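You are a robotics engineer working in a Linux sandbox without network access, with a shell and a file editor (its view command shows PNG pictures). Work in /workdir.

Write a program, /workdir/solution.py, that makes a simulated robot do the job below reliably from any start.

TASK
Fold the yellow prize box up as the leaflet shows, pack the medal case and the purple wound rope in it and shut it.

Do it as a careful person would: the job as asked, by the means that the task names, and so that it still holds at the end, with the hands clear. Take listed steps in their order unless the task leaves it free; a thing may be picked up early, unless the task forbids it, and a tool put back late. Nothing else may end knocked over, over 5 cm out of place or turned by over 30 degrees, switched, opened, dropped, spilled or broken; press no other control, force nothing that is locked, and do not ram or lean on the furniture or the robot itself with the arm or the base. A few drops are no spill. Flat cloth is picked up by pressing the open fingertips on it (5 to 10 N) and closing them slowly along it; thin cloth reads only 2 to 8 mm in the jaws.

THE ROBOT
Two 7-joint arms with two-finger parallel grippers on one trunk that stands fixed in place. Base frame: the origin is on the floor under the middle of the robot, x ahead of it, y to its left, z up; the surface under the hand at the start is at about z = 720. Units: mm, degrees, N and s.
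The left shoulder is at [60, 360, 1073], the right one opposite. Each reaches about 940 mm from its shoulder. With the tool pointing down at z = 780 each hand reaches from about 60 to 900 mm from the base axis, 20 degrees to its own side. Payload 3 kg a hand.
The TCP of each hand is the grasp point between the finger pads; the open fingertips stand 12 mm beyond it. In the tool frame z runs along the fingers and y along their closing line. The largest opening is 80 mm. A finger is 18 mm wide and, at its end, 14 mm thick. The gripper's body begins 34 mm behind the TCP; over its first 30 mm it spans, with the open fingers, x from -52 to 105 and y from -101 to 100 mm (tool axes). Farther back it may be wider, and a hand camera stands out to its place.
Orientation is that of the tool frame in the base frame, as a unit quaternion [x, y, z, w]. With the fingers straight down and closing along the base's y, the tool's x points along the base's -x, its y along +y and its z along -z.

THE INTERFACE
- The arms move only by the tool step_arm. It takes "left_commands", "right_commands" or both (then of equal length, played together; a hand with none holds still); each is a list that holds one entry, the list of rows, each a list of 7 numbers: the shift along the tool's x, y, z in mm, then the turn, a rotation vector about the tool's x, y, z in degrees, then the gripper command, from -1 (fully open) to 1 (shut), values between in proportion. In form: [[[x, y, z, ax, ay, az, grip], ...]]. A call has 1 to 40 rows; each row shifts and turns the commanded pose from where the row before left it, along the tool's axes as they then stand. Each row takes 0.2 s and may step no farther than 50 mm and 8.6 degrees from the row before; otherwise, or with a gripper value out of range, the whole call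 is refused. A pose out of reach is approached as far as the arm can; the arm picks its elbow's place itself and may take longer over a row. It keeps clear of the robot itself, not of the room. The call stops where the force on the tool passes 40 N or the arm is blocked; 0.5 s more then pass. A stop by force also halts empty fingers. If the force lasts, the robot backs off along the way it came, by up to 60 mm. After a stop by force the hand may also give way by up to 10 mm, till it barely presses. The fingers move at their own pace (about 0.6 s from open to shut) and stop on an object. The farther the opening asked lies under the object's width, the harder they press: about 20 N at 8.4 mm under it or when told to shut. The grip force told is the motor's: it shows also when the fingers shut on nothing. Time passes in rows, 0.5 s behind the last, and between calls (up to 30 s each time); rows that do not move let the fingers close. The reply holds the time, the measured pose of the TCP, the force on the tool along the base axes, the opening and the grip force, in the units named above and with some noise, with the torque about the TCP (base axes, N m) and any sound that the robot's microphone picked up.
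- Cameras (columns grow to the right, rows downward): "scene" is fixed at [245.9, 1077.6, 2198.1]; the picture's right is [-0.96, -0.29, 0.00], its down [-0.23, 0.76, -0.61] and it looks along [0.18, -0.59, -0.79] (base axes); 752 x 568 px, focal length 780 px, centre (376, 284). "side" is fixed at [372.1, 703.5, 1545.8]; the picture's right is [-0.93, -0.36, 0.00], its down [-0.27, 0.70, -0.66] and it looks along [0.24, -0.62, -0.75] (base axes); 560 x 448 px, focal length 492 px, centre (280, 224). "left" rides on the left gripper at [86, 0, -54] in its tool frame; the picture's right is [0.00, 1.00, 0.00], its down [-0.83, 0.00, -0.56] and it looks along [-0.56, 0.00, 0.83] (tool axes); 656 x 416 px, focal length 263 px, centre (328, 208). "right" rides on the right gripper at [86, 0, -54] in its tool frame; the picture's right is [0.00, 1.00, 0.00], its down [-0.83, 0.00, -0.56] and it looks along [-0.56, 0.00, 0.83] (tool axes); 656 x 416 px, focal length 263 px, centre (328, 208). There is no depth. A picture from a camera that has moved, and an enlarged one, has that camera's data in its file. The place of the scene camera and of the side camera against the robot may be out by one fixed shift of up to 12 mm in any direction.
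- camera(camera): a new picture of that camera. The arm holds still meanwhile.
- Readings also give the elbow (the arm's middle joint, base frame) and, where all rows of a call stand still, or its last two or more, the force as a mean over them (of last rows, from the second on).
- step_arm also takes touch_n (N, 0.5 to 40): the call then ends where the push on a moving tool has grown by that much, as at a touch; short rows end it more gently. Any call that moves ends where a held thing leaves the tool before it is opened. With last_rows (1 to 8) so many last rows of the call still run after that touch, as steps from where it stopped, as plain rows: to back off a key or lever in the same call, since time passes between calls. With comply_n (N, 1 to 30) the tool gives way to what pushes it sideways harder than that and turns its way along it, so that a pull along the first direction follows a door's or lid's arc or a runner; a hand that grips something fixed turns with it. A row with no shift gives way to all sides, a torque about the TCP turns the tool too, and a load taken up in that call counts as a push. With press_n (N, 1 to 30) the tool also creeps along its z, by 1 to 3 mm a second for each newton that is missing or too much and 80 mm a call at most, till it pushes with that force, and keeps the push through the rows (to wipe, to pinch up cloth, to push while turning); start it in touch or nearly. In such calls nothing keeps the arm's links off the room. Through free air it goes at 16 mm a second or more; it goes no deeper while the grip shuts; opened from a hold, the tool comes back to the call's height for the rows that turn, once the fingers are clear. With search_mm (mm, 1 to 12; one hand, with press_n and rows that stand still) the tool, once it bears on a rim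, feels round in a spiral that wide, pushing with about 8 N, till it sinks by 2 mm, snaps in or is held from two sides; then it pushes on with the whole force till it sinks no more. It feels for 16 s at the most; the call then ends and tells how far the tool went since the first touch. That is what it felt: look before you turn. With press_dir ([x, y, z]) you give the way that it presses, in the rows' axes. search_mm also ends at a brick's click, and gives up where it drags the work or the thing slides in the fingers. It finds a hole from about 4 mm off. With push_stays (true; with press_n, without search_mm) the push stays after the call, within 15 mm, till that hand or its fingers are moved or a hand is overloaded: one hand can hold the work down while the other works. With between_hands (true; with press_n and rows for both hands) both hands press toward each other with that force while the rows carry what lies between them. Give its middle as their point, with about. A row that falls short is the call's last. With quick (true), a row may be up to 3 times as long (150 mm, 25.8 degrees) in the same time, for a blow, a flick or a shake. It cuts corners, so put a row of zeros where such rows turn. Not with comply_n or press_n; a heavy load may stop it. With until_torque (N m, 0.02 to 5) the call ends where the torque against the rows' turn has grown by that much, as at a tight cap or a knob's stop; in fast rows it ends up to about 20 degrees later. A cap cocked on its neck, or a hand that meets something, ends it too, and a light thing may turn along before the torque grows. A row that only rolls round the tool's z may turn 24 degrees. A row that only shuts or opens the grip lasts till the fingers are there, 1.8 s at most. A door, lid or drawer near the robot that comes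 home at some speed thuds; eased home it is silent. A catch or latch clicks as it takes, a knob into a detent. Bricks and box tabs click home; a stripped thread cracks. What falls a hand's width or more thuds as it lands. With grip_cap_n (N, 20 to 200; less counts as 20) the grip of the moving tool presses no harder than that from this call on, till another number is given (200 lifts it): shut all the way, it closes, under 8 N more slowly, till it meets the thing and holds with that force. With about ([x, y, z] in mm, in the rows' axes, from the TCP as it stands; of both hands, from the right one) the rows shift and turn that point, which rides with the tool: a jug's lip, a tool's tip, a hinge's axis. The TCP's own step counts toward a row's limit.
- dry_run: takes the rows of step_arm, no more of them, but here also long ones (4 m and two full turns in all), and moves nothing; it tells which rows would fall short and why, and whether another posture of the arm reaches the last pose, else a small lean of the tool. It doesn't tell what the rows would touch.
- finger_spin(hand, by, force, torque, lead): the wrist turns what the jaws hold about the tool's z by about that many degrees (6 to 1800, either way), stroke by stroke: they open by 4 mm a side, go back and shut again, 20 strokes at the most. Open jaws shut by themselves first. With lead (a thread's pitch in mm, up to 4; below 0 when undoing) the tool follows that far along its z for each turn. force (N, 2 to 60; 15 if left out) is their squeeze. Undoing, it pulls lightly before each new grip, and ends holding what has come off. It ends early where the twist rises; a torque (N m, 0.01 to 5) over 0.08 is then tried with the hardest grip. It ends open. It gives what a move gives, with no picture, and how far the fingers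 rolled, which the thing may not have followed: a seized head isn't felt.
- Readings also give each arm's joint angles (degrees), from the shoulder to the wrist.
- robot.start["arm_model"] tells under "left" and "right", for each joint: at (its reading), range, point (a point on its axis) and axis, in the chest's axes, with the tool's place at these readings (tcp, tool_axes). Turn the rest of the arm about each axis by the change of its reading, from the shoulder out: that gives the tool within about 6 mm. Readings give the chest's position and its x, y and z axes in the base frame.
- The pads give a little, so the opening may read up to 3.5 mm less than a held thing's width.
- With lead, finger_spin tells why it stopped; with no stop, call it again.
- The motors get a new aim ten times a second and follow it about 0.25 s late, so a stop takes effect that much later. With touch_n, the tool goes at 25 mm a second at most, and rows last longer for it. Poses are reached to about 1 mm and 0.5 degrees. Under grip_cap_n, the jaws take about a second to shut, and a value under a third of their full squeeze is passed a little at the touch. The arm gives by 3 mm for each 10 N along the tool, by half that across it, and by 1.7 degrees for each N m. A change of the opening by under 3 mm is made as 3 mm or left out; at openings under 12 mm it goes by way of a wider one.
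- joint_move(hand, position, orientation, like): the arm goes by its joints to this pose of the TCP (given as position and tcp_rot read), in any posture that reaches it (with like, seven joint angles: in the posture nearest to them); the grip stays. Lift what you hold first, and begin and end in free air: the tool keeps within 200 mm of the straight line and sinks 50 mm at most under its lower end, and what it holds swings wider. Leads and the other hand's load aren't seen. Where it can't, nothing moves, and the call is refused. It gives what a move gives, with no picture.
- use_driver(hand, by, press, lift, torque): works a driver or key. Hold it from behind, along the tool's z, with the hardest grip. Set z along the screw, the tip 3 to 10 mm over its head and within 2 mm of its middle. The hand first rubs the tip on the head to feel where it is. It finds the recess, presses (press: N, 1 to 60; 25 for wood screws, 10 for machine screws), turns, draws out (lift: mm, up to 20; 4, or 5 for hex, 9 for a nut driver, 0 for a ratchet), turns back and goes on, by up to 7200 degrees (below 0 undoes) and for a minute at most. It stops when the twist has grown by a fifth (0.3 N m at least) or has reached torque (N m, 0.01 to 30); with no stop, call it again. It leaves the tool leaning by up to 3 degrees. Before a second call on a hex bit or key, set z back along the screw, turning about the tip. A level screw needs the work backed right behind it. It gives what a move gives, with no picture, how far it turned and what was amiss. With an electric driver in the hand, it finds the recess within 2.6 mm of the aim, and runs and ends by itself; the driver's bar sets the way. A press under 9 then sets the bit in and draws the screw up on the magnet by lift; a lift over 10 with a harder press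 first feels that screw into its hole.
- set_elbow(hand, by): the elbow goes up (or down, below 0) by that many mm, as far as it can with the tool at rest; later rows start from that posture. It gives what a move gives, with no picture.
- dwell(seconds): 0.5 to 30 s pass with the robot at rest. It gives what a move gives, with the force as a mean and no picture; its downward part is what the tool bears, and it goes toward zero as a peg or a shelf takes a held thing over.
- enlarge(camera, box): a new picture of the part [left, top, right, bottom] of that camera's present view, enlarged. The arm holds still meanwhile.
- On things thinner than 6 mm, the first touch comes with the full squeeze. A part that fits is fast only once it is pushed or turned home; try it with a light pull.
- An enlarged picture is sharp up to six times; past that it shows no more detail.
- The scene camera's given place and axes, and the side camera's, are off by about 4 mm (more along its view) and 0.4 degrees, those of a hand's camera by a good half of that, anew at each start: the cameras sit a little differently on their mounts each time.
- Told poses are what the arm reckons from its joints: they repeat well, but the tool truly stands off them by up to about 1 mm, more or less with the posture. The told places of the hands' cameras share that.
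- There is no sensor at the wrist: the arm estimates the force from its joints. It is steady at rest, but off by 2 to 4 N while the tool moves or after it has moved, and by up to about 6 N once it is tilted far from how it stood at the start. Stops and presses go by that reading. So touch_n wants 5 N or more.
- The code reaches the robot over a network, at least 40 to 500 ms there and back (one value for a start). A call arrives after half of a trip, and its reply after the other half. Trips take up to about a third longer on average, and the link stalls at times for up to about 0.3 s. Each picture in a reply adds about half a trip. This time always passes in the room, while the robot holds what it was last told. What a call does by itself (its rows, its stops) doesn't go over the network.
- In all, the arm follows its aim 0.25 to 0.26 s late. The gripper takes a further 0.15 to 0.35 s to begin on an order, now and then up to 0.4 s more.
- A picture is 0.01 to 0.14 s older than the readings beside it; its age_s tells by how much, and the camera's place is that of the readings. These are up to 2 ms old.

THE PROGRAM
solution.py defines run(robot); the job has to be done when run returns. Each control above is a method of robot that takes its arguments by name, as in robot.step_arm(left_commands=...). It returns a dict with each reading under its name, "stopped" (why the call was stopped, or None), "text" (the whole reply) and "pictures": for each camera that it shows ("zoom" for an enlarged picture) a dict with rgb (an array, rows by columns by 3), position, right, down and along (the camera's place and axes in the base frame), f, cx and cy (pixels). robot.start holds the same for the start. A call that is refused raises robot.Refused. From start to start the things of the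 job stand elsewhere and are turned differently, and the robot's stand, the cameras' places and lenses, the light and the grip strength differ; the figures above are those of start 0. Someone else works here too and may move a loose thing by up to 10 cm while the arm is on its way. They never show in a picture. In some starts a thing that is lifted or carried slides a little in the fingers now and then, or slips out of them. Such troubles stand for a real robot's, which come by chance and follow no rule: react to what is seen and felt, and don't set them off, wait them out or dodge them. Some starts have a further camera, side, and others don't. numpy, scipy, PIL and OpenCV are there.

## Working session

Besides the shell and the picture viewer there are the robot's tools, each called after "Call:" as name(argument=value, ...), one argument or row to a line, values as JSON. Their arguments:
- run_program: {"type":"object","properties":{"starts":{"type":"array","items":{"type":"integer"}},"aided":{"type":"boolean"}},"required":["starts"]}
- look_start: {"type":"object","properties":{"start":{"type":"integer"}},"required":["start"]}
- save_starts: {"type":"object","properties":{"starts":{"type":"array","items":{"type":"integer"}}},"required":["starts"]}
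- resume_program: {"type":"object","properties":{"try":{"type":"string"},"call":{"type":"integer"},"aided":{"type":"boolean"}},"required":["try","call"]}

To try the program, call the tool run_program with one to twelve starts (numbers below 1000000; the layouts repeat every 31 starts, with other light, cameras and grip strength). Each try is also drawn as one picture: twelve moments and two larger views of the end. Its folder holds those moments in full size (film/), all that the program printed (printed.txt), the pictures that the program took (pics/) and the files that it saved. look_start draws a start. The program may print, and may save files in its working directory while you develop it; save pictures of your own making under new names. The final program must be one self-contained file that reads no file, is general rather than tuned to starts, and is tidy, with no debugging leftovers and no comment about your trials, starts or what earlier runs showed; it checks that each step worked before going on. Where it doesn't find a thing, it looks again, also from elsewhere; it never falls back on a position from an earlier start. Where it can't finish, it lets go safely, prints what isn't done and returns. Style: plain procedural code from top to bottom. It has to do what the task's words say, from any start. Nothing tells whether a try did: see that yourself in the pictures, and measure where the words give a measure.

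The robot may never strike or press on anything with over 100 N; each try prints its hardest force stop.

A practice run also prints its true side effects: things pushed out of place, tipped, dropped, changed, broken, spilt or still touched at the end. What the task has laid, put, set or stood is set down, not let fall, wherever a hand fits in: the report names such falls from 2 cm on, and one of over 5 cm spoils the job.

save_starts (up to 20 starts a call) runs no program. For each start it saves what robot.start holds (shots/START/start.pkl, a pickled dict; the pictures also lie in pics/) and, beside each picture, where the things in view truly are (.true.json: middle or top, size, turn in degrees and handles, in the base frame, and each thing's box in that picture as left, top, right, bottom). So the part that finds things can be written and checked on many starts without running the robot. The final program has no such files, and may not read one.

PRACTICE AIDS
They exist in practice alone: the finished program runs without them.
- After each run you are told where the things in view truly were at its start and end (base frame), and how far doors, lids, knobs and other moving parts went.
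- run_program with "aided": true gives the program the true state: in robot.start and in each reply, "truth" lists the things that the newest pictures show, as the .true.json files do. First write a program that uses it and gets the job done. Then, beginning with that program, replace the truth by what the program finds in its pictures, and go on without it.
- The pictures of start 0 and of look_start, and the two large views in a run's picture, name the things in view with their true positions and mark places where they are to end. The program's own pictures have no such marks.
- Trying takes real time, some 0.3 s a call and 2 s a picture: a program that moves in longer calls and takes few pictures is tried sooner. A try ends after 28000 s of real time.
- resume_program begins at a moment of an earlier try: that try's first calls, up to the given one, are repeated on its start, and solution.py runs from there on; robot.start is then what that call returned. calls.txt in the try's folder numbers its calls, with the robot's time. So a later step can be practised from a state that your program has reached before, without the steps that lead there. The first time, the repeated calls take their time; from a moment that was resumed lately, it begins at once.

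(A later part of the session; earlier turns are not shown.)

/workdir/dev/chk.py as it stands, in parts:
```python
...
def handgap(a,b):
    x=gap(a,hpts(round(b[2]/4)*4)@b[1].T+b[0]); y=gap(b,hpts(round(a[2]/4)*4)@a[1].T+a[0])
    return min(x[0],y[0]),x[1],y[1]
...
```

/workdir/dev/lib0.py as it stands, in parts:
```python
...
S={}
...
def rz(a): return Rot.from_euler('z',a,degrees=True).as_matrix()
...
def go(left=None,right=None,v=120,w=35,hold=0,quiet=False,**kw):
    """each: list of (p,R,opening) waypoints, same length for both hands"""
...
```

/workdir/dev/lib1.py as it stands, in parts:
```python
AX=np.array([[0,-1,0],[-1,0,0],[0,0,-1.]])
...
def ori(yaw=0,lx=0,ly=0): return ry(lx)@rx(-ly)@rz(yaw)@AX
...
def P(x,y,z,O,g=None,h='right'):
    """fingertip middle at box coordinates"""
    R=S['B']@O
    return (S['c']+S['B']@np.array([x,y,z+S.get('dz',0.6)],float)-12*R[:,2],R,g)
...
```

```bash
cd /workdir; cat dev/lib2.py; cat dev/e25.py
```

```text
CEN={'front':(0,-88.7),'back':(0,89.2),'lid':(0,176.5),'tuck':(0,260.2),'base':(0,0)}
for _s,_n in((1,'R'),(-1,'L')):
    CEN.update({'fear'+_n:(_s*124.6,-87.6),'bear'+_n:(_s*124.6,87.7),'outer'+_n:(_s*137,0),'top'+_n:(_s*173.8,0),'inner'+_n:(_s*210.1,0),'wing'+_n:(_s*116.8,176.4)})
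def state(cams=('scene','side'),say=True,tag=''):
    old=S.get('A',{}); S['truth']={}
    for c in cams: look(c)
    T=S['truth']; new={TN[k]:v['now'] for k,v in T.items() if k in TN}
    A=S['A']={**old,**new}
    src=[];dst=[]
    if 'yellow prize box' in T: src.append([0,0]);dst.append(T['yellow prize box']['centre'][:2])
    for k,v in T.items():
        if k in TN:
            n=TN[k]; q=n; ok=True
            while q!='base': ok&=q in new; q=PANELS[q][0]
            if ok or all(abs(a)<1 for a in A.values()): src.append(on(n,A,*CEN[n])[:2]);dst.append(v['centre'][:2])
    src=np.array(src,float);dst=np.array(dst,float)
    if len(src)>=4:
        a=src-src.mean(0);b=dst-dst.mean(0)
        yaw=np.degrees(np.arctan2((a[:,0]*b[:,1]-a[:,1]*b[:,0]).sum(),(a*b).sum()))
        S['B']=rz(yaw); S['c']=np.array([*(dst.mean(0)-S['B'][:2,:2]@src.mean(0)),720]); S['yaw']=yaw
    else: print('few',len(src))
    b=T.get('yellow prize box',{})
    if say: print(f" [{tag}] t={S['r']['time_s']:.0f} box",S['c'][:2],f"{S['yaw']:.1f} tilt",b.get('tilt'),' '.join(f"{k}{'' if k in new else '?'}={v:.0f}" for k,v in sorted(A.items()) if abs(v)>0.5))
    return A
def drag_to(x,y,yaw,f=4):
    for it in range(8):
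        state(say=False)
        m0=S['c']+S['B']@[0,30,0]; m1=np.array([x,y,720])+rz(yaw)@[0,30,0]
        d=m1-m0; da=(yaw-S['yaw']+180)%360-180
        if np.linalg.norm(d)<8 and abs(da)<2.5: break
        k=min(1.15,56/max(abs(da),1)); d=d*k; da*=k
        def pose(h,t,z):
            sg=1 if h=='left' else -1; T=rz(da*(t-.5)); R=T@rx(-15*sg)@DOWN
            return (m0+d*t+T@[0,115*sg,z+.6]-12*R[:,2],R,0)
        z=80 if it==0 else 30
        go(**{h:[pose(h,0,z),pose(h,0,25),pose(h,0,10)+(30,)] for h in HANDS},quiet=True)
        S['lax']=1
        go(left=(None,),right=(None,),press_n=f,hold=8,quiet=True)
        way={h:[(m0+d*t+rz(da*t)@(S[h][0]-m0),rz(da*t)@S[h][1]) for t in np.linspace(0,1,7)[1:]] for h in HANDS}
        go(**way,v=35,w=15,press_n=f,quiet=True)
        go(**{h:(S[h][0]+[0,0,25],) for h in HANDS},quiet=True)
        S['lax']=0
def press(h,x,y,O,g=80,f=15,z=None):
    G(h,([P(x,y,z,O,g)] if z else [])+[P(x,y,22,O,g),P(x,y,7,O,g)+(30,)],quiet=True)
    G(h,(None,),press_n=f,push_stays=True,hold=7,press_dir=list(map(float,S[h][1].T@[0,0,-1.])),quiet=True)
def peel(h,hinge,u,L,O,top=40,f=8,z=40):
    hinge=np.array(hinge,float);u=np.array(u,float)
    at=lambda r,zz:P(*(hinge+u*(r+14.3)),zz,O,0)
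    G(h,[at(L+6,z),at(L+6,20),at(L+6,6)+(30,)],quiet=True)
    G(h,at(L+6,-6),touch_n=5,quiet=True)
    z0=tip(h)[2]+0.3
    G(h,[at(L+6,z0),at(L+1,z0)],v=15,quiet=True)
    pd=list(map(float,S[h][1].T@S['B']@[*-u,0]))
    G(h,(None,),hold=6,press_n=f,press_dir=pd)
    r0=(tip(h)[:2]-hinge)@u-14.3
    way=[at(r0+L*(cosd(a)-1),z0+L*sind(a)) for a in (2,4,7,10,15,20,25,30,35,40,45,50,55,60) if a<=top]
    G(h,way,v=30,press_n=f,press_dir=pd)
    state(tag='lifted')
    G(h,(None,),hold=8,quiet=True)
    G(h,at(L+10,z0+L*sind(top)-3),quiet=True)
def held(name,A,pt,O,g):
    R,t=place(name,A); return P(*(R@np.array(pt,float)+t),R@O,g)
def lean(O,u,a): return Rot.from_rotvec(np.radians(a)*np.array([-u[1],u[0],0.])).as_matrix()@O
def padpeel(h,hinge,u,L,O,top=40,f=8,z=40,g=80,t=3):
    """the far finger's pad lifts the flap's edge"""
    hinge=np.array(hinge,float);u=np.array(u,float); O=lean(O,u,t)
    at=lambda r,zz:P(*(hinge+u*(r-g/2)),zz+g/2*sind(t),O,g)
    G(h,[at(L+5,z),at(L+5,20),at(L+5,7)+(30,)],quiet=True)
    G(h,at(L+5,-4),touch_n=5,quiet=True)
    z0=tip(h)[2]-g/2*sind(t)+0.2
    G(h,[at(L+5,z0),at(L+1,z0)],v=15,quiet=True)
    pd=list(map(float,S[h][1].T@S['B']@[*-u,0]))
    G(h,(None,),hold=6,press_n=f,press_dir=pd)
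    r0=(tip(h)[:2]-hinge)@u+g/2
    print('edge at',r0-L,'z0',z0)
    way=[at(r0+L*(cosd(a)-1),z0+L*sind(a)) for a in (2,4,7,10,15,20,25,30,35,40,45,50,55,60,65,70) if a<=top]
    G(h,way,v=30,press_n=f,press_dir=pd)
    state(tag='lifted')
    G(h,(None,),hold=5,quiet=True)
    G(h,at(L+6,z0+L*sind(top)-3),quiet=True,v=60)
def spin(O,a): return rz(a)@O
TIPV=np.array([(x,y,z) for y in(-13,13) for x,z in((-9,-2),(9,-2),(-7,0),(7,0))])
def arcpose(hinge,u,L,O,a,over):
    """the shut fingers stand against a flap that is turned up by a; they reach over its edge by over"""
    u3=np.array([*u,0.]);V=TIPV@O.T
    n=u3*sind(a)-np.array([0,0,cosd(a)]); d=u3*cosd(a)+[0,0,sind(a)]; H=np.array([*hinge,1.4])
    down=O[:,2]; face=np.cross(np.cross(down,u3),down); face/=np.linalg.norm(face)
    if down@n>0:
        t=H+d*L+1.4*n*(a>45)+down*over-face*(V@face).min()
    else:
        k=V@n; w=np.exp(-(k-k.min())/1.5); v=w@V/w.sum(); v=v+n*(k.min()-v@n)
        t=H+d*(L-over)+1.4*n-u3*(v@u3)-[0,0,v[2]]
    return t
def peel(h,hinge,u,L,O,holder,f=8,top=50,z=60,tilt=12,leave=True):
    hinge=np.array(hinge,float);u=np.array(u,float);u3=np.array([*u,0])
    at=lambda r,zz:P(*(hinge+u*(r+13)),zz,O,0)
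    G(h,[at(L+5,z),at(L+5,20),at(L+5,3)+(30,)],quiet=True)
    G(h,at(L+5,-4)+(6,),touch_n=5,quiet=True)
    z0=tip(h)[2]
    pd=list(map(float,S[h][1].T@S['B']@[*-u,0]))
    G(h,[at(L+5,z0+.5)],v=15,quiet=True)
    holder()
    G(h,[at(L+2,z0+.5)],v=15,quiet=True)
    G(h,(None,),hold=7,press_n=f,press_dir=pd,quiet=True)
    r0=(tip(h)[:2]-hinge)@u-13; print('touch',round(z0,1),'edge',round(r0-L,1),'z',round(tip(h)[2],1))
    if r0-L<-7: raise Short
    def way(a):
        Q=lean(O,u,np.interp(L*sind(a),[2,14],[0,tilt]))
        t=arcpose(hinge,u,L,Q,a,1.4)+u3*(r0-L)+[0,0,z0+.5]
        return P(*t,Q,0)
    G(h,[way(a) for a in (2,4,7,10,14,18,22,26,30,35,40,45,50,55) if a<=top],v=35,press_n=f,press_dir=pd,hold=2,quiet=True)
    print('off',S['B'].T@(S[h][0]-way(top)[0]))
    if S.get('dbg'): show();state(('scene',),tag='lifted')
    p=S[h][0]+S['B']@u3*(L*(1-cosd(top))+8)
    if leave: G(h,[(p,),(p+[0,0,25],)],v=60,quiet=True)
def fold(h,hinge,u,L,Of,a0=12,final=160,wait=25,over=15,back=80):
    hinge=np.array(hinge,float);u=np.array(u,float);dbg=S.get('dbg');u3=np.array([*u,0])
    way=lambda a: P(*arcpose(hinge,u,L,Of(a),a,min(over,L*sind(min(a,90))-5)),Of(a),0)
    if a0<30:
        p,R,_=way(a0); p=p+S['B']@u3*8
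        G(h,[(p+[0,0,40],R,0),(p+[0,0,12],R,0),(p,R,0,30)],quiet=True)
    for b0,b1 in (((a0,90),(95,125),(130,final)) if dbg else ((a0,final),)):
        if b0>final: break
        G(h,[way(a) for a in [*np.arange(b0,min(b1,final),5),min(b1,final)]],v=50,hold=2,quiet=True)
        if dbg: show();state(('scene',),tag=b1)
    G(h,(None,),hold=wait,quiet=True)
    G(h,[way(a) for a in np.arange(final,back-1,-5)],v=50,quiet=True)
    p=S[h][0]+S['B']@u3*8
    G(h,[(p,),(p+[0,0,40],)],quiet=True)
def W(x,y,z,yaw,g=None): return (np.array([x,y,z],float),rz(yaw)@DOWN,g)
def lowest(O,g):
    """how far the lowest corner of the fingertips lies under their middle"""
    return -min((O@[x,y,0])[2] for x in(-8,8) for y in(-g/2-13,g/2+13))
def hold(h,x,y,O,g=80,f=14,z=None,top=2.8):
    c=top+lowest(O,g)
    G(h,([P(x,y,z,O,g)] if z else [])+[P(x,y,c+18,O,g),P(x,y,c+3,O,g)+(30,),P(x,y,c-f/3.5,O,g)+(6,)],hold=2,quiet=True)
    print('hold',tip(h),S['r'][h+'_force'])
def peel(h,hinge,u,L,O,holder,f=8,top=45,z=60,tilt=20,dz=.3,leave=True):
    hinge=np.array(hinge,float);u=np.array(u,float);u3=np.array([*u,0])
    at=lambda r,zz:P(*(hinge+u*(r+13)),zz,O,0)
    G(h,[at(L+5,z),at(L+5,20),at(L+5,3)+(30,)],quiet=True)
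    G(h,at(L+5,-4)+(6,),touch_n=5,quiet=True)
    z0=tip(h)[2]
    pd=list(map(float,S[h][1].T@S['B']@[*-u,0]))
    G(h,[at(L+5,z0+dz)],v=15,quiet=True)
    holder()
    for k in range(4):
        G(h,[at(L+2,z0+dz)],v=15,quiet=True)
        G(h,(None,),hold=6,press_n=f,press_dir=pd,quiet=True)
        r0=(tip(h)[:2]-hinge)@u-13; print(' touch',round(z0,1),'edge',round(r0-L,1),'z',round(tip(h)[2],1),end=' ')
        if r0-L<-9: raise Short
        def way(a):
            Q=lean(O,u,np.interp(L*sind(a),[3,22],[0,tilt]))
            t=arcpose(hinge,u,L,Q,a,1.4)+u3*(r0-L)+[0,0,z0+dz]
            return P(*t,Q,0)
        G(h,[way(a) for a in (2,4,7,10,14,18,22,26,30,35,40,45,50,55) if a<=top],v=35,press_n=f,press_dir=pd,hold=2,quiet=True)
        off=(S['B'].T@(S[h][0]-way(top)[0]))@-u3
        print('off',round(off,1))
        if S.get('dbg'): state(('scene',),tag='lifted')
        p=S[h][0]+S['B']@u3*(L*(1-cosd(top))+8+max(off,0))
        if off<6: break
        G(h,[(p,),at(L+5,20),at(L+5,3)+(30,),at(L+5,z0+dz)+(6,)],v=60,quiet=True)
        if S.get('dbg'): state(('scene',),tag='slipped')
    if leave: G(h,[(p,),(p+[0,0,25],)],v=60,quiet=True)
def fold(h,hinge,u,L,Of,a0=12,final=156,wait=25,over=10,back=80,shrink=.25):
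    hinge=np.array(hinge,float);u=np.array(u,float);dbg=S.get('dbg');u3=np.array([*u,0])
    way=lambda a: P(*arcpose(hinge,u,L,Of(a),a,min(over+shrink*max(0,a-112),L*sind(min(a,90))-5)),Of(a),0)
    a0=min(a0,max(a0-8,15))
    p,R,_=way(a0); p=p+S['B']@u3*8
    G(h,[(p+[0,0,40]+S['B']@u3*8,R,0),(p+[0,0,12],R,0),(p,R,0,30)],quiet=True)
    for b0,b1 in (((a0,125),(130,140),(145,final)) if dbg else ((a0,final),)):
        if b0>final: break
        G(h,[way(a) for a in [*np.arange(b0,min(b1,final),5),min(b1,final)]],v=50,hold=2,quiet=True)
        if dbg: show();state(('scene',),tag=b1)
    G(h,(None,),hold=wait,quiet=True)
    way=lambda a: P(*arcpose(hinge,u,L,Of(a),a,over+shrink*max(0,final-112)),Of(a),0)
    G(h,[way(a) for a in np.arange(final,back-1,-5)],v=50,quiet=True)
    p=S[h][0]+S['B']@u3*15
    G(h,[(p,),(p+[0,0,40],)],quiet=True)
def bail(h,u):
    S['lax']=1
    o='left' if h=='right' else 'right'
    sync(h);sync(o)
    p=S[h][0]+S['B']@[*u,0]*40
    G(h,[(p,),(p+[0,0,60],)],quiet=True,v=60); up(o,40,quiet=True); S['lax']=0
def backear(s):
    OL=ori(-180,0,14); n='bear'+'RL'[s<0]; O=ori(0,0,-4)
    go(left=[P(-25*s,155,110,OL,80),P(-25*s,155,40,OL,80)],right=[P(170*s,80,110,O,0),P(170*s,80,60,O,0)],quiet=True)
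    for k in range(4):
        a=S['A'][n]
        if a>82: break
        try:
            if a<14:
                peel('right',(100*s,82),(s,0),50,ori(0),lambda:hold('left',-25*s,155,OL,80,17),top=50,tilt=10)
            else:
                hold('left',-25*s,155,OL,80,17)
                fold('right',(100*s,82),(s,0),50,lambda a:ori(0),a0=a,final=160,over=8,shrink=.15)
        except Short: bail('right',(s,0))
        up('left',20,quiet=True)
        state(tag='round')
    go(left=(S['left'][0]+[0,0,70],),right=(S['right'][0]*[1,1,0]+[0,0,840],),quiet=True)
def backear(s):
    OL=ori(-180,0,14); n='bear'+'RL'[s<0]; O=ori(0,0,-4); S['moving']=[n]
    G('left',P(-25*s,215,60,OL,80),quiet=True)
    G('right',[P(170*s,80,110,O,0),P(170*s,80,60,O,0)],quiet=True)
    for k in range(4):
        a=S['A'][n]
        if a>82: break
        holder=lambda:hold('left',-25*s,165,OL,80,17)
        try:
            if a<14:
                peel('right',(100*s,82),(s,0),50,ori(0),holder,top=50,tilt=10)
            else:
                holder()
                fold('right',(100*s,82),(s,0),50,lambda a:ori(0),a0=a,final=156,over=8,shrink=.15)
        except Short: bail('right',(s,0))
        up('left',20,quiet=True)
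        state(tag='round')
    S['moving']=[]
    go(left=P(0,215,60,OL,80),right=(S['right'][0]*[1,1,0]+[0,0,840],),quiet=True)
def frontear(s,gap_=12):
    """the back finger of the half open hand sweeps the ear in, then the jaws squeeze it on to the wall"""
    OL=ori(-180,0,14); n='fear'+'RL'[s<0]; O=ori(90); S['moving']=[n]; z=42
    A=S['A']; Yw=on('front',A,0,-55.5-50)[1]
    def at(a,r,g,zz=z):
        c=np.array([100+r*cosd(a)+11*sind(a),Yw+r*sind(a)-10*cosd(a)])
        return P(s*c[0],c[1]-7-g/2,zz,O,g)
    hold('left',0,165,OL,80,17)
    G('right',[at(-40,34,50,110),at(-40,34,50)],quiet=True)
    G('right',[at(a,34,46) for a in range(-30,121,10)],v=50,quiet=True); show(); state(tag='swept')
    Xs=s*(100-18)
    G('right',[P(Xs,Yw-1.4-2+19,z,O,38)],v=30,quiet=True)
    for g in (30,22,gap_):
        G('right',[P(Xs,Yw-1.4+g/2,z,O,g)],v=30,hold=1,quiet=True); show(['right']); state(('scene',),tag=g)
    G('right',(None,),hold=20,quiet=True)
    G('right',[P(Xs,Yw-3+g/2,z,O,g) for g in (20,30,40,50,60,70)]+[P(Xs,Yw-3+35,100,O,70)],v=40,quiet=True)
    up('left',20,quiet=True); S['moving']=[]
    state(tag='done')
def pair(s): return ('right','left') if s>0 else ('left','right')
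def mo(s,yaw=0,lx=0,ly=0): return ori(s*yaw,s*lx,ly)
def park(h,z=900):
    sg=1 if h=='left' else -1; p=S[h][0]
    return [(np.array([p[0],p[1],max(p[2],850)]),),W(430,270*sg,z,-0*sg)]
def carry(x,y,yaw):
    """pinch the front wall and slide the blank"""
    h='right'; S['moving']=['front']; O=ori(90); Yw=on('front',S['A'],0,-55.5-50)[1]
    G(h,[P(30,Yw,110,O,30),P(30,Yw,45,O,30)],quiet=True)
    G(h,P(30,Yw,45,O,0),hold=4,quiet=True)
    p,R=S[h]; c=S['c']; da=yaw-S['yaw']; S['check']=0
    G(h,[(c+(np.array([x,y,720])-c)*t+rz(da*t)@(p-c)+[0,0,1.5],rz(da*t)@R) for t in np.linspace(0,1,7)],v=90,w=35,quiet=True)
    G(h,(S[h][0]-[0,0,1.5],None,30),hold=3,quiet=True); up(h,70,quiet=True); S['check']=1; S['moving']=[]
    state(tag='carried')
def backear(s):
    h,o=pair(s); OL=mo(s,-90,-14); n='bear'+'RL'[s<0]; O=ori(0); S['moving']=[n]
    go(**{o:[P(-110*s,100,110,OL,40),P(-50*s,100,70,OL,40)],h:[P(170*s,80,110,O,0),P(170*s,80,70,O,0)]},quiet=True)
    for k in range(4):
        a=S['A'][n]
        if a>82: break
        holder=lambda:hold(o,-55*s,100,OL,40,15)
        try:
            if a<14:
                peel(h,(100*s,84),(s,0),50,O,holder,top=50,tilt=10,f=7)
            else:
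                holder()
                fold(h,(100*s,84),(s,0),50,lambda a:mo(s,0,np.interp(a,[90,150],[0,12])),a0=a,final=158,over=8,shrink=.15)
        except Short: bail(h,(s,0))
        up(o,20,quiet=True)
        state(tag='round')
    S['moving']=[]
    go(**{o:P(-110*s,100,110,OL,40),h:P(170*s,80,110,O,0)},quiet=True)
def frontear(s,gap_=12):
    """the back finger of the half open hand sweeps the ear in, then the jaws squeeze it on to the wall"""
    h,o=pair(s); OL=mo(s,-90,-14); n='fear'+'RL'[s<0]; O=mo(s,90); S['moving']=[n]; z=42
    A=S['A']; Yw=on('front',A,0,-55.5-50)[1]
    def at(a,r,g,zz=z):
        c=np.array([100+r*cosd(a)+11*sind(a),Yw+r*sind(a)-10*cosd(a)])
        return P(s*c[0],c[1]-7-g/2,zz,O,g)
    go(**{o:[P(-100*s,80,110,OL,60),P(-45*s,80,80,OL,60)],h:[at(-40,34,50,110),at(-40,34,50,90)]},quiet=True)
    hold(o,-45*s,80,OL,60,15)
    G(h,[at(-40,34,50)]+[at(a,34,46) for a in range(-30,121,10)],v=50,quiet=True); show(); state(tag='swept')
    Xs=s*(100-18)
    G(h,[P(Xs,Yw-1.4-2+19,z,O,38)],v=30,quiet=True)
    for g in (30,22,gap_):
        G(h,[P(Xs,Yw-1.4+g/2,z,O,g)],v=30,hold=1,quiet=True); state(('scene',),tag=g)
    show()
    G(h,(None,),hold=20,quiet=True)
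    G(h,[P(Xs,Yw-3+g/2,z,O,g) for g in (20,30,40,50,60,70)]+[P(Xs,Yw-3+35,100,O,70)],v=40,quiet=True)
    up(o,70,quiet=True); S['moving']=[]
    state(tag='done')
def frontear(s,final=158):
    h,o=pair(s); n='fear'+'RL'[s<0]; S['moving']=[n,'front']; z=42; tilt=4
    OL=mo(s,-90,-15,-tilt); O=mo(s,90,10)
    Yw=on('front',S['A'],0,-55.5-50)[1]; Y1=-55.5-(z-1.4)*sind(tilt)
    def at(a,zz=z):
        k=1.4+9*abs(sind(a))+13*abs(cosd(a))
        return P(s*(100+32*cosd(a)+k*sind(a)),Y1+32*sind(a)-k*cosd(a),zz,O,0)
    go(**{o:[P(-60*s,Yw,110,OL,40),P(-12*s,Yw,100,OL,40),P(-5*s,Yw,z+2,OL,40)],h:[at(-50,110),at(-50,100),at(-50,90)]},quiet=True)
    G(o,P(-5*s,Y1,z+2,OL,0),v=20,hold=6,quiet=True,grip_cap_n=25)
    state(tag='pinched')
    G(h,[at(-50)]+[at(a) for a in range(-40,91,10)],v=50,quiet=True); show(); state(tag='swept')
    G(h,[at(a) for a in [*range(100,final,10),final]],v=50,hold=2,quiet=True); show(); state(tag='final')
    G(h,(None,),hold=18,quiet=True)
    G(h,[at(a) for a in range(150,69,-10)]+[at(70,100)],v=60,quiet=True)
    state(tag='sprung')
    G(o,(None,None,30),hold=3,quiet=True); state(('scene',),tag='let go')
    G(o,[P(-20*s,Y1-4,100,OL,30)],quiet=True)
    go(**{o:P(-140*s,Y1,110,OL,40),h:at(0,110)},quiet=True); S['moving']=[]
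    state(tag='done')
def wallpinch(o,s,X=30,z=44,cap=30):
    tilt=4; OL=mo(s,-90,-15,-tilt)
    Yw=on('front',S['A'],0,-55.5-50)[1]; Y1=-55.5-(z-3.4)*sind(tilt)
    G(o,[P(-(X+10)*s,Yw,110,OL,40),P(-X*s,Yw,z,OL,40)],quiet=True)
    G(o,P(-X*s,Y1,z,OL,0),v=20,hold=6,quiet=True,grip_cap_n=cap)
    print('pinch',S['r'][o+'_gripper_width'])
    if S['r'][o+'_gripper_width']<2: raise Short
    return Y1
def letgo(o,g=50,dz=60):
    G(o,(None,None,g),hold=3,quiet=True); up(o,dz,quiet=True)
def frontear(s,final=158):
    h,o=pair(s); n='fear'+'RL'[s<0]; S['moving']=[n,'front']; z=42; O=mo(s,90,10)
    Y1=-58.3
    def at(a,zz=z):
        k=1.4+9*abs(sind(a))+13*abs(cosd(a))
        return P(s*(100+32*cosd(a)+k*sind(a)),Y1+32*sind(a)-k*cosd(a),zz,O,0)
    go(**{o:P(-60*s,-58,110,mo(s,-90,-15),40),h:at(-50,110)},quiet=True)
    wallpinch(o,s)
    G(h,[at(-50)]+[at(a) for a in [*range(-40,final,10),final]],v=50,hold=20,quiet=True); show(); state(tag='final')
    G(h,[at(a) for a in range(150,69,-10)]+[at(70,100)],v=60,quiet=True)
    letgo(o); S['moving']=[]
    state(tag='done')
def dd(a): return np.array([cosd(a),sind(a)])
def fingerpose(s,t,lam,g,Y=-5): return P(s*t[0],Y,t[1],ori(0,s*lam),g)
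def edgepose(s,a,lam,g,over,dr=0,Y=-5):
    """the side flap's edge lies on the back of the near finger"""
    E=np.array([103.2,1.4])+(137.3+dr)*dd(a)
    return fingerpose(s,E-over*dd(90-lam)+(g/2+13.5)*dd(-lam),lam,g,Y)
def tippose(s,a,phi,r,lam,g,Y=-5):
    C=np.array([103.2,1.4])+67.1*dd(a)+6.8*dd(a+phi/2)+r*dd(a+phi)+8.9*dd(a+phi-90)
    return fingerpose(s,C-6*dd(90-lam)+(g/2+6.5)*dd(-lam),lam,g,Y)
def sidepeel(s,top=70):
    h,o=pair(s); n='RL'[s<0]; S['moving']=['front','outer'+n,'top'+n,'inner'+n]
    O=ori(0);L=137.3
    at=lambda r,zz:P(s*(103.2+r+13),0,zz,O,0)
    go(**{o:P(-60*s,-58,110,mo(s,-90,-15),40),h:at(L+5,60)},quiet=True)
    G(h,[at(L+5,20),at(L+5,3)+(30,)],quiet=True)
    G(h,at(L+5,-4)+(6,),touch_n=5,quiet=True)
    z0=tip(h)[2]+.3; G(h,[at(L+5,z0)],v=15,quiet=True); wallpinch(o,s)
    pd=list(map(float,S[h][1].T@S['B']@[-s,0,0]))
    G(h,at(L+1,z0),v=15,quiet=True)
    G(h,(None,),hold=6,press_n=6,press_dir=pd,quiet=True)
    r0=s*tip(h)[0]-103.2-13
    G(h,at(r0-.5,z0+12),v=35,press_n=5,press_dir=pd,quiet=True)
    dr=s*tip(h)[0]-103.2-13.5-L*cosd(5)
    print('edge',r0-L,dr)
    way=lambda a:edgepose(s,a,np.interp(a,[5,16],[0,25]),0,1.4,dr-np.interp(a,[5,15,40],[.7,2,4]),Y=0)
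    for b in ((7,9,11,13,16),(20,25,30),(35,40,45,50),(55,60,65,70)):
        G(h,[way(a) for a in b],v=50,quiet=True); state(tag=b[-1])
    p=S[h][0]+S['B']@[s*60,0,-15]
    G(h,[way(60),way(50),(p,)],v=50,quiet=True); letgo(o)
    state(tag='peeled'); S['moving']=[]
def roll(s,g=50):
    h,o=pair(s); n='RL'[s<0]; S['moving']=['outer'+n,'top'+n,'inner'+n]
    a0=25
    G(h,[edgepose(s,a0+20,25,g,18,35),edgepose(s,a0,25,g,18,15)],quiet=True)
    G(h,[edgepose(s,a,25,g,18) for a in range(a0,66,5)]+[tippose(s,a,0,55,25,g) for a in range(70,91,5)],v=60,quiet=True); state(tag='up')
    for b in ((10,20,30,40,50),(60,70,80,90)):
        G(h,[tippose(s,90,f,np.interp(f,[0,90],[55,42]),np.interp(f,[30,90],[25,0]),g) for f in b],v=50,quiet=True); show(); state(tag=b[-1])
    X=s*tip(h)[0]
    for z in (50,26):
        G(h,fingerpose(s,(X+(76-z)*.12,z),0,g),v=40,quiet=True); show(); state(tag=z)
    for g in (40,30,20,14):
        G(h,fingerpose(s,(107-g/2,26),0,None),v=30,quiet=True)
        G(h,(None,None,g),hold=2,quiet=True); show(); state(tag=g)
    r=G(h,fingerpose(s,(99.8,26),0,0),hold=5,grip_cap_n=200); print([l for l in r['text'].split(chr(10)) if 'heard' in l or 'sound' in l or 'click' in l]); state(tag='shut')
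def sidelift(s,top=62,lift=48):
    h,o=pair(s); n='RL'[s<0]; S['moving']=['front','outer'+n,'top'+n,'inner'+n]
    way=lambda a,dr=0:edgepose(s,a,30,0,9,dr,Y=-5)
    go(**{o:P(-60*s,-58,110,mo(s,-90,-15),40),h:edgepose(s,25,30,0,9,50)},quiet=True)
    wallpinch(o,s)
    p=S[o][0]
    go(**{o:(p+[0,0,lift],),h:way(9,25)},v=50,quiet=True); state(tag='raised'); print({k:v['centre'] for k,v in S['truth'].items() if 'inner' in k})
    G(h,way(11,2.5),v=30,quiet=True)
    go(**{o:[(p+[0,0,30],),(p,)],h:[way(11,2.5),way(11,0)]},v=30,quiet=True); state(tag='lowered')
    for b in ((15,20,25),(30,35,40,45),(50,55,60,top)):
        G(h,[way(a,np.interp(a,[11,30],[0,.5])) for a in b],v=50,quiet=True); state(tag=b[-1])
    G(h,[way(a) for a in (55,45,35,25)]+[way(20,15)],v=60,quiet=True); letgo(o)
    state(tag='peeled'); S['moving']=[]
    if S['A']['outer'+n]<15: raise Short
def peek(h,Q,mm):
    pic=look(h)['pictures'][h]; Pw=S['c']+S['B']@Q
    u,v=proj(pic,Pw); s=pic['f']*mm/np.linalg.norm(Pw-pic['position'])
    try: S['robot'].enlarge(camera=h,box=[int(max(0,u-s*1.5)),int(max(0,v-s)),int(min(656,u+s*1.5)),int(min(416,v+s))])
    except Exception as e: print('no zoom',e)
def earpose(b,g,s=-1,ear=None,Y=95,z=34,l0=64):
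    """the hand that holds a back ear while the back wall stands at b"""
    ear=93 if ear is None else ear
    R,t=place('bear'+'RL'[s<0],{'back':b,'bear'+'RL'[s<0]:ear})
    R0,_=place('bear'+'RL'[s<0],{'back':0,'bear'+'RL'[s<0]:90})
    return P(*(R@[s*(100+z-1.4),Y,1.4]+t),R@R0.T@ori(0,0,l0),g)
def backwall(top=91):
    h='left'; S['moving']=['back','lid','tuck','bearL','bearR','wingL','wingR']
    p,R,_=earpose(0,30,ear=90)
    go(left=[P(-110,0,150,ori(0),30),(p+[0,0,60],R,30),(p,R,30)],right=P(260,-5,150,ori(0,20),50),quiet=True)
    G(h,(None,None,0),hold=5,quiet=True,grip_cap_n=200); show([h]); print(S['r']['left_grasp_force'])
    for b in ((5,10,15,20,25,30),(35,40,45,50,55,60),(65,70,75,80,85,88)):
        G(h,[earpose(a,0,ear=90) for a in b],quiet=True); show([h]); state(tag=b[-1])
def roll(s,g=50):
    h,o=pair(s); n='RL'[s<0]; S['moving']=['outer'+n,'top'+n,'inner'+n]
    a0=25
    G(h,[edgepose(s,a0+20,25,g,18,35),edgepose(s,a0,25,g,18,15)],quiet=True)
    G(h,[edgepose(s,a,25,g,18) for a in range(a0,66,5)]+[tippose(s,a,0,55,25,g) for a in range(70,91,5)],v=60,quiet=True); state(tag='up')
    G(h,[tippose(s,90,f,np.interp(f,[0,90],[55,42]),np.interp(f,[30,90],[25,0]),g) for f in range(10,91,10)],v=50,quiet=True); show(); state(tag='level')
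    G(h,fingerpose(s,(92,28),0,g),v=40,quiet=True); state(tag='down')
    for g in (38,26,16):
        G(h,fingerpose(s,(107.8-g/2,28),0,None),v=30,quiet=True)
        G(h,(None,None,g),hold=2,quiet=True)
    show(); state(tag=g)
    G(h,(None,None,0),hold=6,grip_cap_n=20); state(tag='shut'); print(S['r'][h+'_grasp_force'])
    G(h,(None,),hold=8,press_n=28); state(tag='pressed')
def roll(s,g=50):
    h,o=pair(s); n='RL'[s<0]; S['moving']=['outer'+n,'top'+n,'inner'+n]
    a0=23; B,c=S['B'],S['c']
    def st(t):
        state(tag=t); S['B'],S['c']=B,c
    G(h,[edgepose(s,a0+20,25,g,18,35),edgepose(s,a0,25,g,18,15)],quiet=True)
    G(h,[edgepose(s,a,25,g,18) for a in range(25,66,5)]+[tippose(s,a,0,55,25,g) for a in range(70,91,5)],v=60,quiet=True)
    G(h,[tippose(s,90,f,np.interp(f,[0,90],[55,42]),np.interp(f,[30,90],[25,20]),g) for f in range(10,91,10)],v=50,quiet=True); show(); st('level')
    G(h,fingerpose(s,(90,28),20,g),v=40,quiet=True); st('down')
    for g,lam in ((38,17),(26,14),(16,11)):
        G(h,fingerpose(s,(107-g/2*cosd(lam),28),lam,None),v=30,quiet=True)
        G(h,(None,None,g),hold=2,quiet=True)
    show(); st(g)
def seat(s):
    h,o=pair(s)
    G(h,fingerpose(s,(99,27),0,None),v=30,quiet=True); state(tag='upright')
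    G(h,(None,None,0),hold=6,grip_cap_n=20); state(tag='shut'); print(S['r'][h+'_grasp_force'])
    G(h,(None,),hold=8,press_n=28); state(tag='pressed')
    G(h,(None,None,30),hold=3,quiet=True); up(h,6,quiet=True); state(tag='open')
def job(robot):
    state(); S['A'].update(front=86,bearR=93,fearR=90,outerR=23); S['leftg']=0
    roll(1)
    S['moving']=['bearL','back','lid','tuck','wingL']
    G('left',(None,None,30),hold=3); state(tag='L open')
    p,R=S['left']
    G('left',[(p-R[:,2]*60,),P(-200,-5,160,ori(0),50)],quiet=True); state(tag='L away')
    seat(1)
    G('right',(None,None,0),hold=5,grip_cap_n=20)
    roll(-1)
    G('right',(None,None,30),hold=3,quiet=True); G('right',[P(100,-5,90,ori(0),30),P(200,-5,130,ori(0),30)],quiet=True)
    seat(-1)
    up('left',70); state(tag='up')
```

View /workdir/start0/pics/000_scene.png

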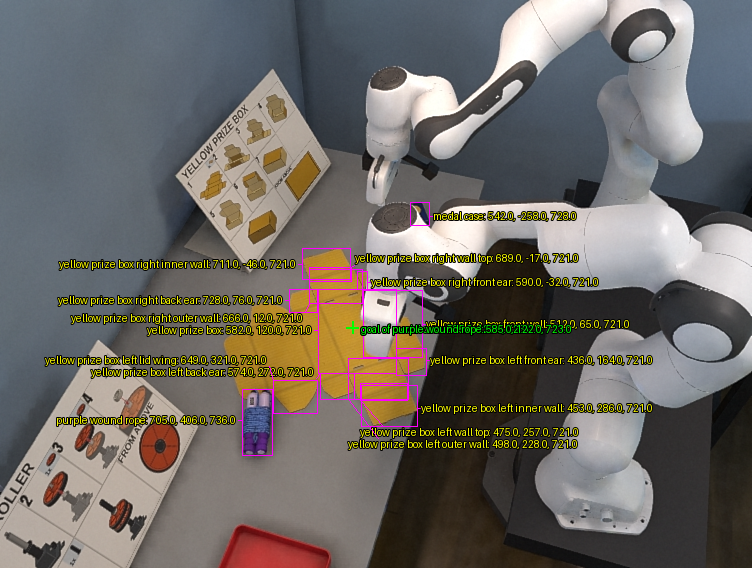

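View /workdir/pics/leaf.png

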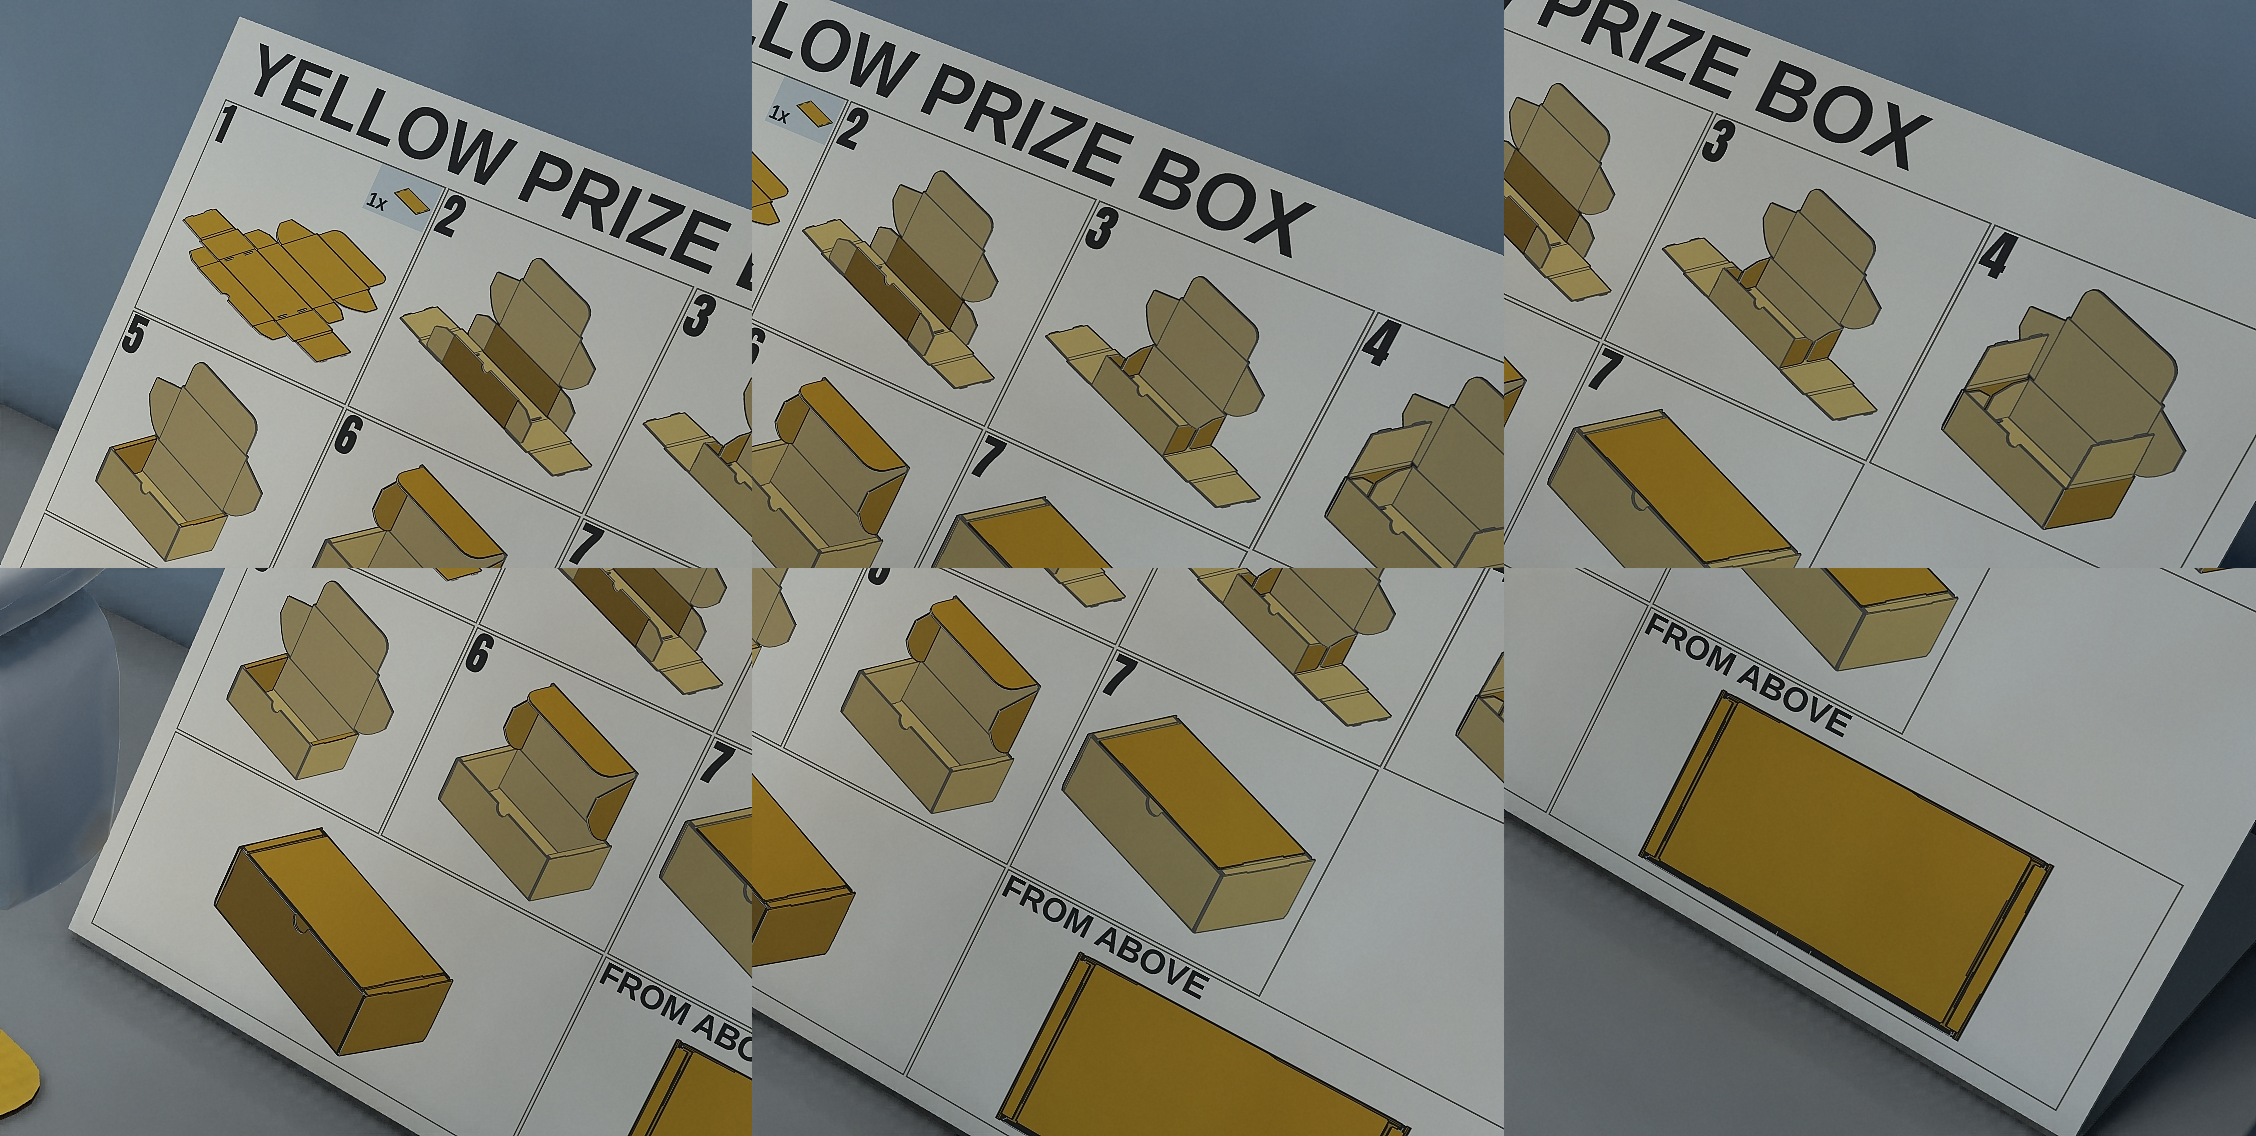

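```bash
cd /workdir; cat plan.py; ls runs/067_start18 runs/067_start18/film; cat runs/067_start18/printed.txt
```

```text
import numpy as np,pickle,cv2
from scipy.spatial.transform import Rotation as Rot
from scipy.optimize import least_squares
exec(open('dev/lib0.py').read());exec(open('dev/lib1.py').read());exec(open('dev/model.py').read())
def samples(poly,s=3.):
    poly=np.array(poly,float);lo,hi=poly.min(0),poly.max(0)
    g=np.array([(x,y) for x in np.arange(lo[0],hi[0],s*2) for y in np.arange(lo[1],hi[1],s*2)])
    g=[p for p in g if cv2.pointPolygonTest(poly.astype('f4'),(float(p[0]),float(p[1])),False)>0]
    for a,b in zip(poly,np.roll(poly,-1,0)):
        n=int(np.linalg.norm(b-a)/s)+1; g+=[a+(b-a)*i/n for i in range(n)]
    return np.c_[np.array(g),np.full(len(g),1.4)]
SAM={n:samples(p[3]) for n,p in PANELS.items()}
def cloud(A,names=None):
    out=[];lab=[]
    for n in names or PANELS:
        R,t=place(n,A); out.append(SAM[n]@R.T+t); lab+=[n]*len(SAM[n])
    return np.vstack(out),np.array(lab)
from scipy.spatial import ConvexHull
def box(xs,ys,zs): return np.array([(x,y,z) for x in xs for y in ys for z in zs],float)
def cyl(r,z0,z1): return np.array([(r*cosd(a),r*sind(a),z) for a in range(0,360,30) for z in(z0,z1)])
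_c={}
def parts(g):
    if g in _c: return _c[g]
    Pp={}
    for s,n in((1,'+'),(-1,'-')):
        y=lambda *v:[s*(g/2+a) for a in v]
        Pp['pad'+n]=np.vstack([box((-9,9),y(0,14.5),(-5,9)),box((-6,6),y(0,14.5),(12,))])
        Pp['fing'+n]=np.vstack([box((-9,9),y(8,15),(-5,)),box((-10.5,10.5),y(18,26),(-22,))])
        Pp['carr'+n]=box((-10.5,10.5),y(9,26),(-22,-36))
    Pp['body']=np.vstack([box((-17,17),(-92,92),(-34,)),box((-21,21),(-102,102),(-44,)),box((-24,24),(-102,102),(-65,)),box((-29,29),(-96,96),(-100,)),box((-29,29),(-85,85),(-111,))])
    Pp['block']=box((-53,-30),(-17,17),(-45,-82))
    Pp['cam']=np.array([(x,y,z) for x,z in((96,-46),(111,-68),(91,-82),(76,-60)) for y in(-21,21)],float)
    Pp['brack']=np.array([(x,y,z) for x,z in((84,-68),(91,-82),(28,-95),(28,-86)) for y in(-12,12)],float)
    Pp['link7']=cyl(45,-111,-165)
    Pp['pilot']=box((-38,38),(-92,92),(-115,-150))
    Pp['link6']=cyl(50,-165,-270)
    _c[g]={k:(v,ConvexHull(v).equations) for k,v in Pp.items()}
    return _c[g]
def clear(tp,O,g,pts,lab=None,skip=(),table=True,detail=False):
    """tp: fingertip middle, O: tool axes, both in the box frame"""
    q=(pts-(np.array(tp)-12*O[:,2]))@O; res={}
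    near=np.linalg.norm(q-[0,0,-110],axis=1)<230
    q=q[near]
    for k,(v,e) in parts(g).items():
        d=(q@e[:,:3].T+e[:,3]).max(1)-1.4 if len(q) else np.array([99.])
        i=d.argmin(); best=(d[i],lab[near][i] if lab is not None and len(q) else '')
        if k.rstrip('+-') in skip or k in skip: best=(99,'')
        z=((v-[0,0,12])@O[2]+tp[2]).min()-3
        if table and z<best[0] and not k.startswith('pad'): best=(z,'table')
        res[k]=best
    if detail: return res
    k=min(res,key=lambda k:res[k][0]); return res[k][0],k,res[k][1]
def handpts(tp,O,g):
    out=[]
    for k,(v,e) in parts(g).items():
        H=ConvexHull(v)
        for s in H.simplices:
            for w in [(a,b,6-a-b) for a in range(7) for b in range(7-a)]: out.append(np.array(w)/6@v[s])
    return (np.array(out)-[0,0,12])@O.T+tp
AM=pickle.load(open('shots/18/start.pkl','rb'))['arm_model']
def fk(h,q):
    m=AM[h];R=np.eye(3);t=np.zeros(3);pts=[]
    for i in range(7):
        p=np.array(m['point'][i]);pts.append(R@p+t+[0,0,1073])
        Q=Rot.from_rotvec(np.array(m['axis'][i])*np.radians(q[i]-m['at'][i])).as_matrix()
        t=R@(p-Q@p)+t;R=R@Q
    return R@m['tcp']+t+[0,0,1073],R@np.array(m['tool_axes']).T,np.array(pts)
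def ik(h,p,R,q0=None):
    rg=np.array(AM[h]['range']);q0=np.array([10,20,10,125,0,45,-40.]) if q0 is None else np.array(q0,float)
    def f(q):
        a,B,_=fk(h,q); return np.r_[a-p,Rot.from_matrix(B@R.T).as_rotvec(degrees=True)*3,(q-q0)*.01]
    s=least_squares(f,np.clip(q0,rg[:,0]+5,rg[:,1]-5),bounds=(rg[:,0]+3,rg[:,1]-3),max_nfev=60)
    return s.x,np.linalg.norm(s.fun[:6])
def world(tp,O,c=(480,0),yaw=-90):
    B=rz(yaw);R=B@O; return np.array([*c,720.])+B@tp-12*R[:,2],R
runs/067_start18:
calls.txt
film
film.png
pics
printed.txt
solution.py

runs/067_start18/film:
00_412s.png
01_412s.png
02_415s.png
03_415s.png
04_415s.png
05_425s.png
06_425s.png
07_426s.png
08_426s.png
09_426s.png
10_427s.png
11_427s.png
 [] t=414 box [442.9  14.7] -88.7 tilt 0 back=87 bearL=90 fearL=92 front=86 innerL=1 innerR=1 outerL=23 topL=1 topR=1
t=424.7 L [-101.8   23.2   42.2] e=[-0.2 -0.1  0. ] a=0.2 F=[-1.1 -0.7  1.7] w=2.1 | R [83.8 -4.1 66.8] e=[-0.   0.9  0.9] a=0.5 F=[-0.3 -0.2  0.8] w=49.7 | 
 [level] t=425 box [441.8  15.5] -89.2 tilt 0 back?=87 bearL=90 bearR=93 fearL=92 fearR=90 front?=86 innerL=1 innerR=11 outerL=23 outerR=89 topL=1 topR=74
   >> right hand out of reach, approached as far as the arm can: row 1 (row 1: the arm would meet the other arm; short by 8.0 mm and 0.0 degrees)
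t=426.1 R [83.6 -4.2 66.4] e=[-6.3  0.8 38.3] a=0.5 F=[-0.4  1.3  0.9] w=49.7 | 
time_s: 426.1
left_position: [458.8, 116.9, 773.8]
left_tcp_rot: [-0.01, 0.978, 0.002, 0.209]
left_force: [-0.6, 1.6, 1.5]
left_wrist_torque: [0.0, -0.2, -0.19]
left_gripper_width: 2.1
left_grasp_force: 44.9
left_joint angles: [-68.9, -58.6, 122.8, 138.5, 107.3, 23.6, -31.3]
left_elbow: [18.9, 62.2, 1199.9]
right_position: [440.7, -73.2, 798.2]
right_tcp_rot: [-0.012, 0.984, 0.178, -0.001]
right_force: [1.3, 0.4, 0.9]
right_wrist_torque: [0.1, 0.39, 0.14]
right_gripper_width: 49.7
right_grasp_force: 0.3
right_joint angles: [60.3, 22.0, -20.6, 139.2, 76.0, 23.7, -31.3]
right_elbow: [179.1, -209.0, 1337.1]
right hand out of reach, approached as far as the arm can: row 1 (row 1: the arm would meet the other arm; short by 8.0 mm and 0.0 degrees)
right joints allow a turn about the tool's z of: [150.0, -10.0]
chest position: [-0.2, -0.1, 1073.0]
chest axes: [[1.0, 0.0, 0.0001], [0.0, 1.0, 0.0], [-0.0001, 0.0, 1.0]]
stops so far: 1, the hardest at 40 N
 [FAILED] t=426 box [441.8  15.5] -89.2 tilt 0 back?=87 bearL=90 bearR=93 fearL=92 fearR=90 front?=86 innerL=1 innerR=11 outerL=23 outerR=89 topL=1 topR=75
```

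View /workdir/runs/067_start18/film/11_427s.png

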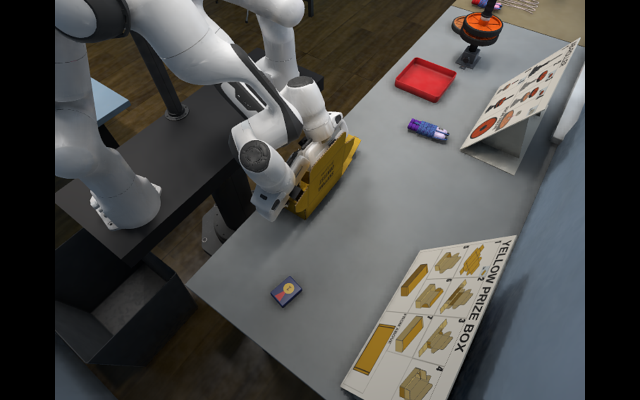

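```bash
cd /workdir; cat > dev/e26.py <<'E'
import re
def rows_to(h,seq,start=None):
    p,R=start or S[h]; rows=[]
    for q,Q,g in seq:
        rows.append([*map(float,R.T@(q-p)),*map(float,Rot.from_matrix(R.T@Q).as_rotvec(degrees=True)),float(np.clip(1-g/40,-1,1))]); p,R=q,Q
    return [rows]
def job(robot):
    S['B']=rz(-90); S['c']=np.array([450,0,850.]); S['check']=0
    first=True
    for nm,L,Rr in (('AX AX',(-101,0,40,ori(0)),(0,40,ori(0))),
                 ('AX24 lean20',(-101,23,42,ori(0,0,-24)),(-5,28,ori(0,20))),
                 ('AX24 lean30',(-101,23,42,ori(0,0,-24)),(-5,28,ori(0,30))),
                 ('AX24 lean10',(-101,23,42,ori(0,0,-24)),(-5,28,ori(0,10))),
                 ('AX24 lean20 hi',(-101,23,42,ori(0,0,-24)),(-5,67,ori(0,20))),
                 ('AX0 lean20',(-101,0,28,ori(0,0,0)),(0,28,ori(0,20))),
                 ('AX off60',(-101,30,40,ori(0)),(-30,40,ori(0))),
                 ('AX off90',(-101,45,40,ori(0)),(-45,40,ori(0))),
                 ('AX off120',(-101,60,40,ori(0)),(-60,40,ori(0))),
                 ('AX 90',(-101,0,40,ori(0)),(0,40,ori(90))),
                 ('90 90',(-60,0,40,ori(-90)),(0,40,ori(90))),
                 ('90 90 lean',(-30,0,40,ori(-90,-15)),(0,40,ori(90,10))),
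                 ):
        pl=P(*L,0)
        go(left=pl,right=P(220,*Rr,0),quiet=True,v=200,w=42)
        xs=np.arange(170,-30,-5.)
        seq=[P(x,*Rr,0) for x in xs]
        r=robot.dry_run(right_commands=rows_to('right',seq))
        if first: print(r['text'][:1500],[k for k in r]); first=False
        m=re.search(r'row (\d+)',r['text'])
        if m:
            i=int(m.group(1))-1
            print(nm,'X',xs[i],'gap',handgap(pl,seq[i]),S['r']['left_elbow'],S['r']['right_elbow'],r['text'][:160])
        else: print(nm,'none',r['text'][:100])
E
./m dev/e26.py
```

```text
(no output)
```

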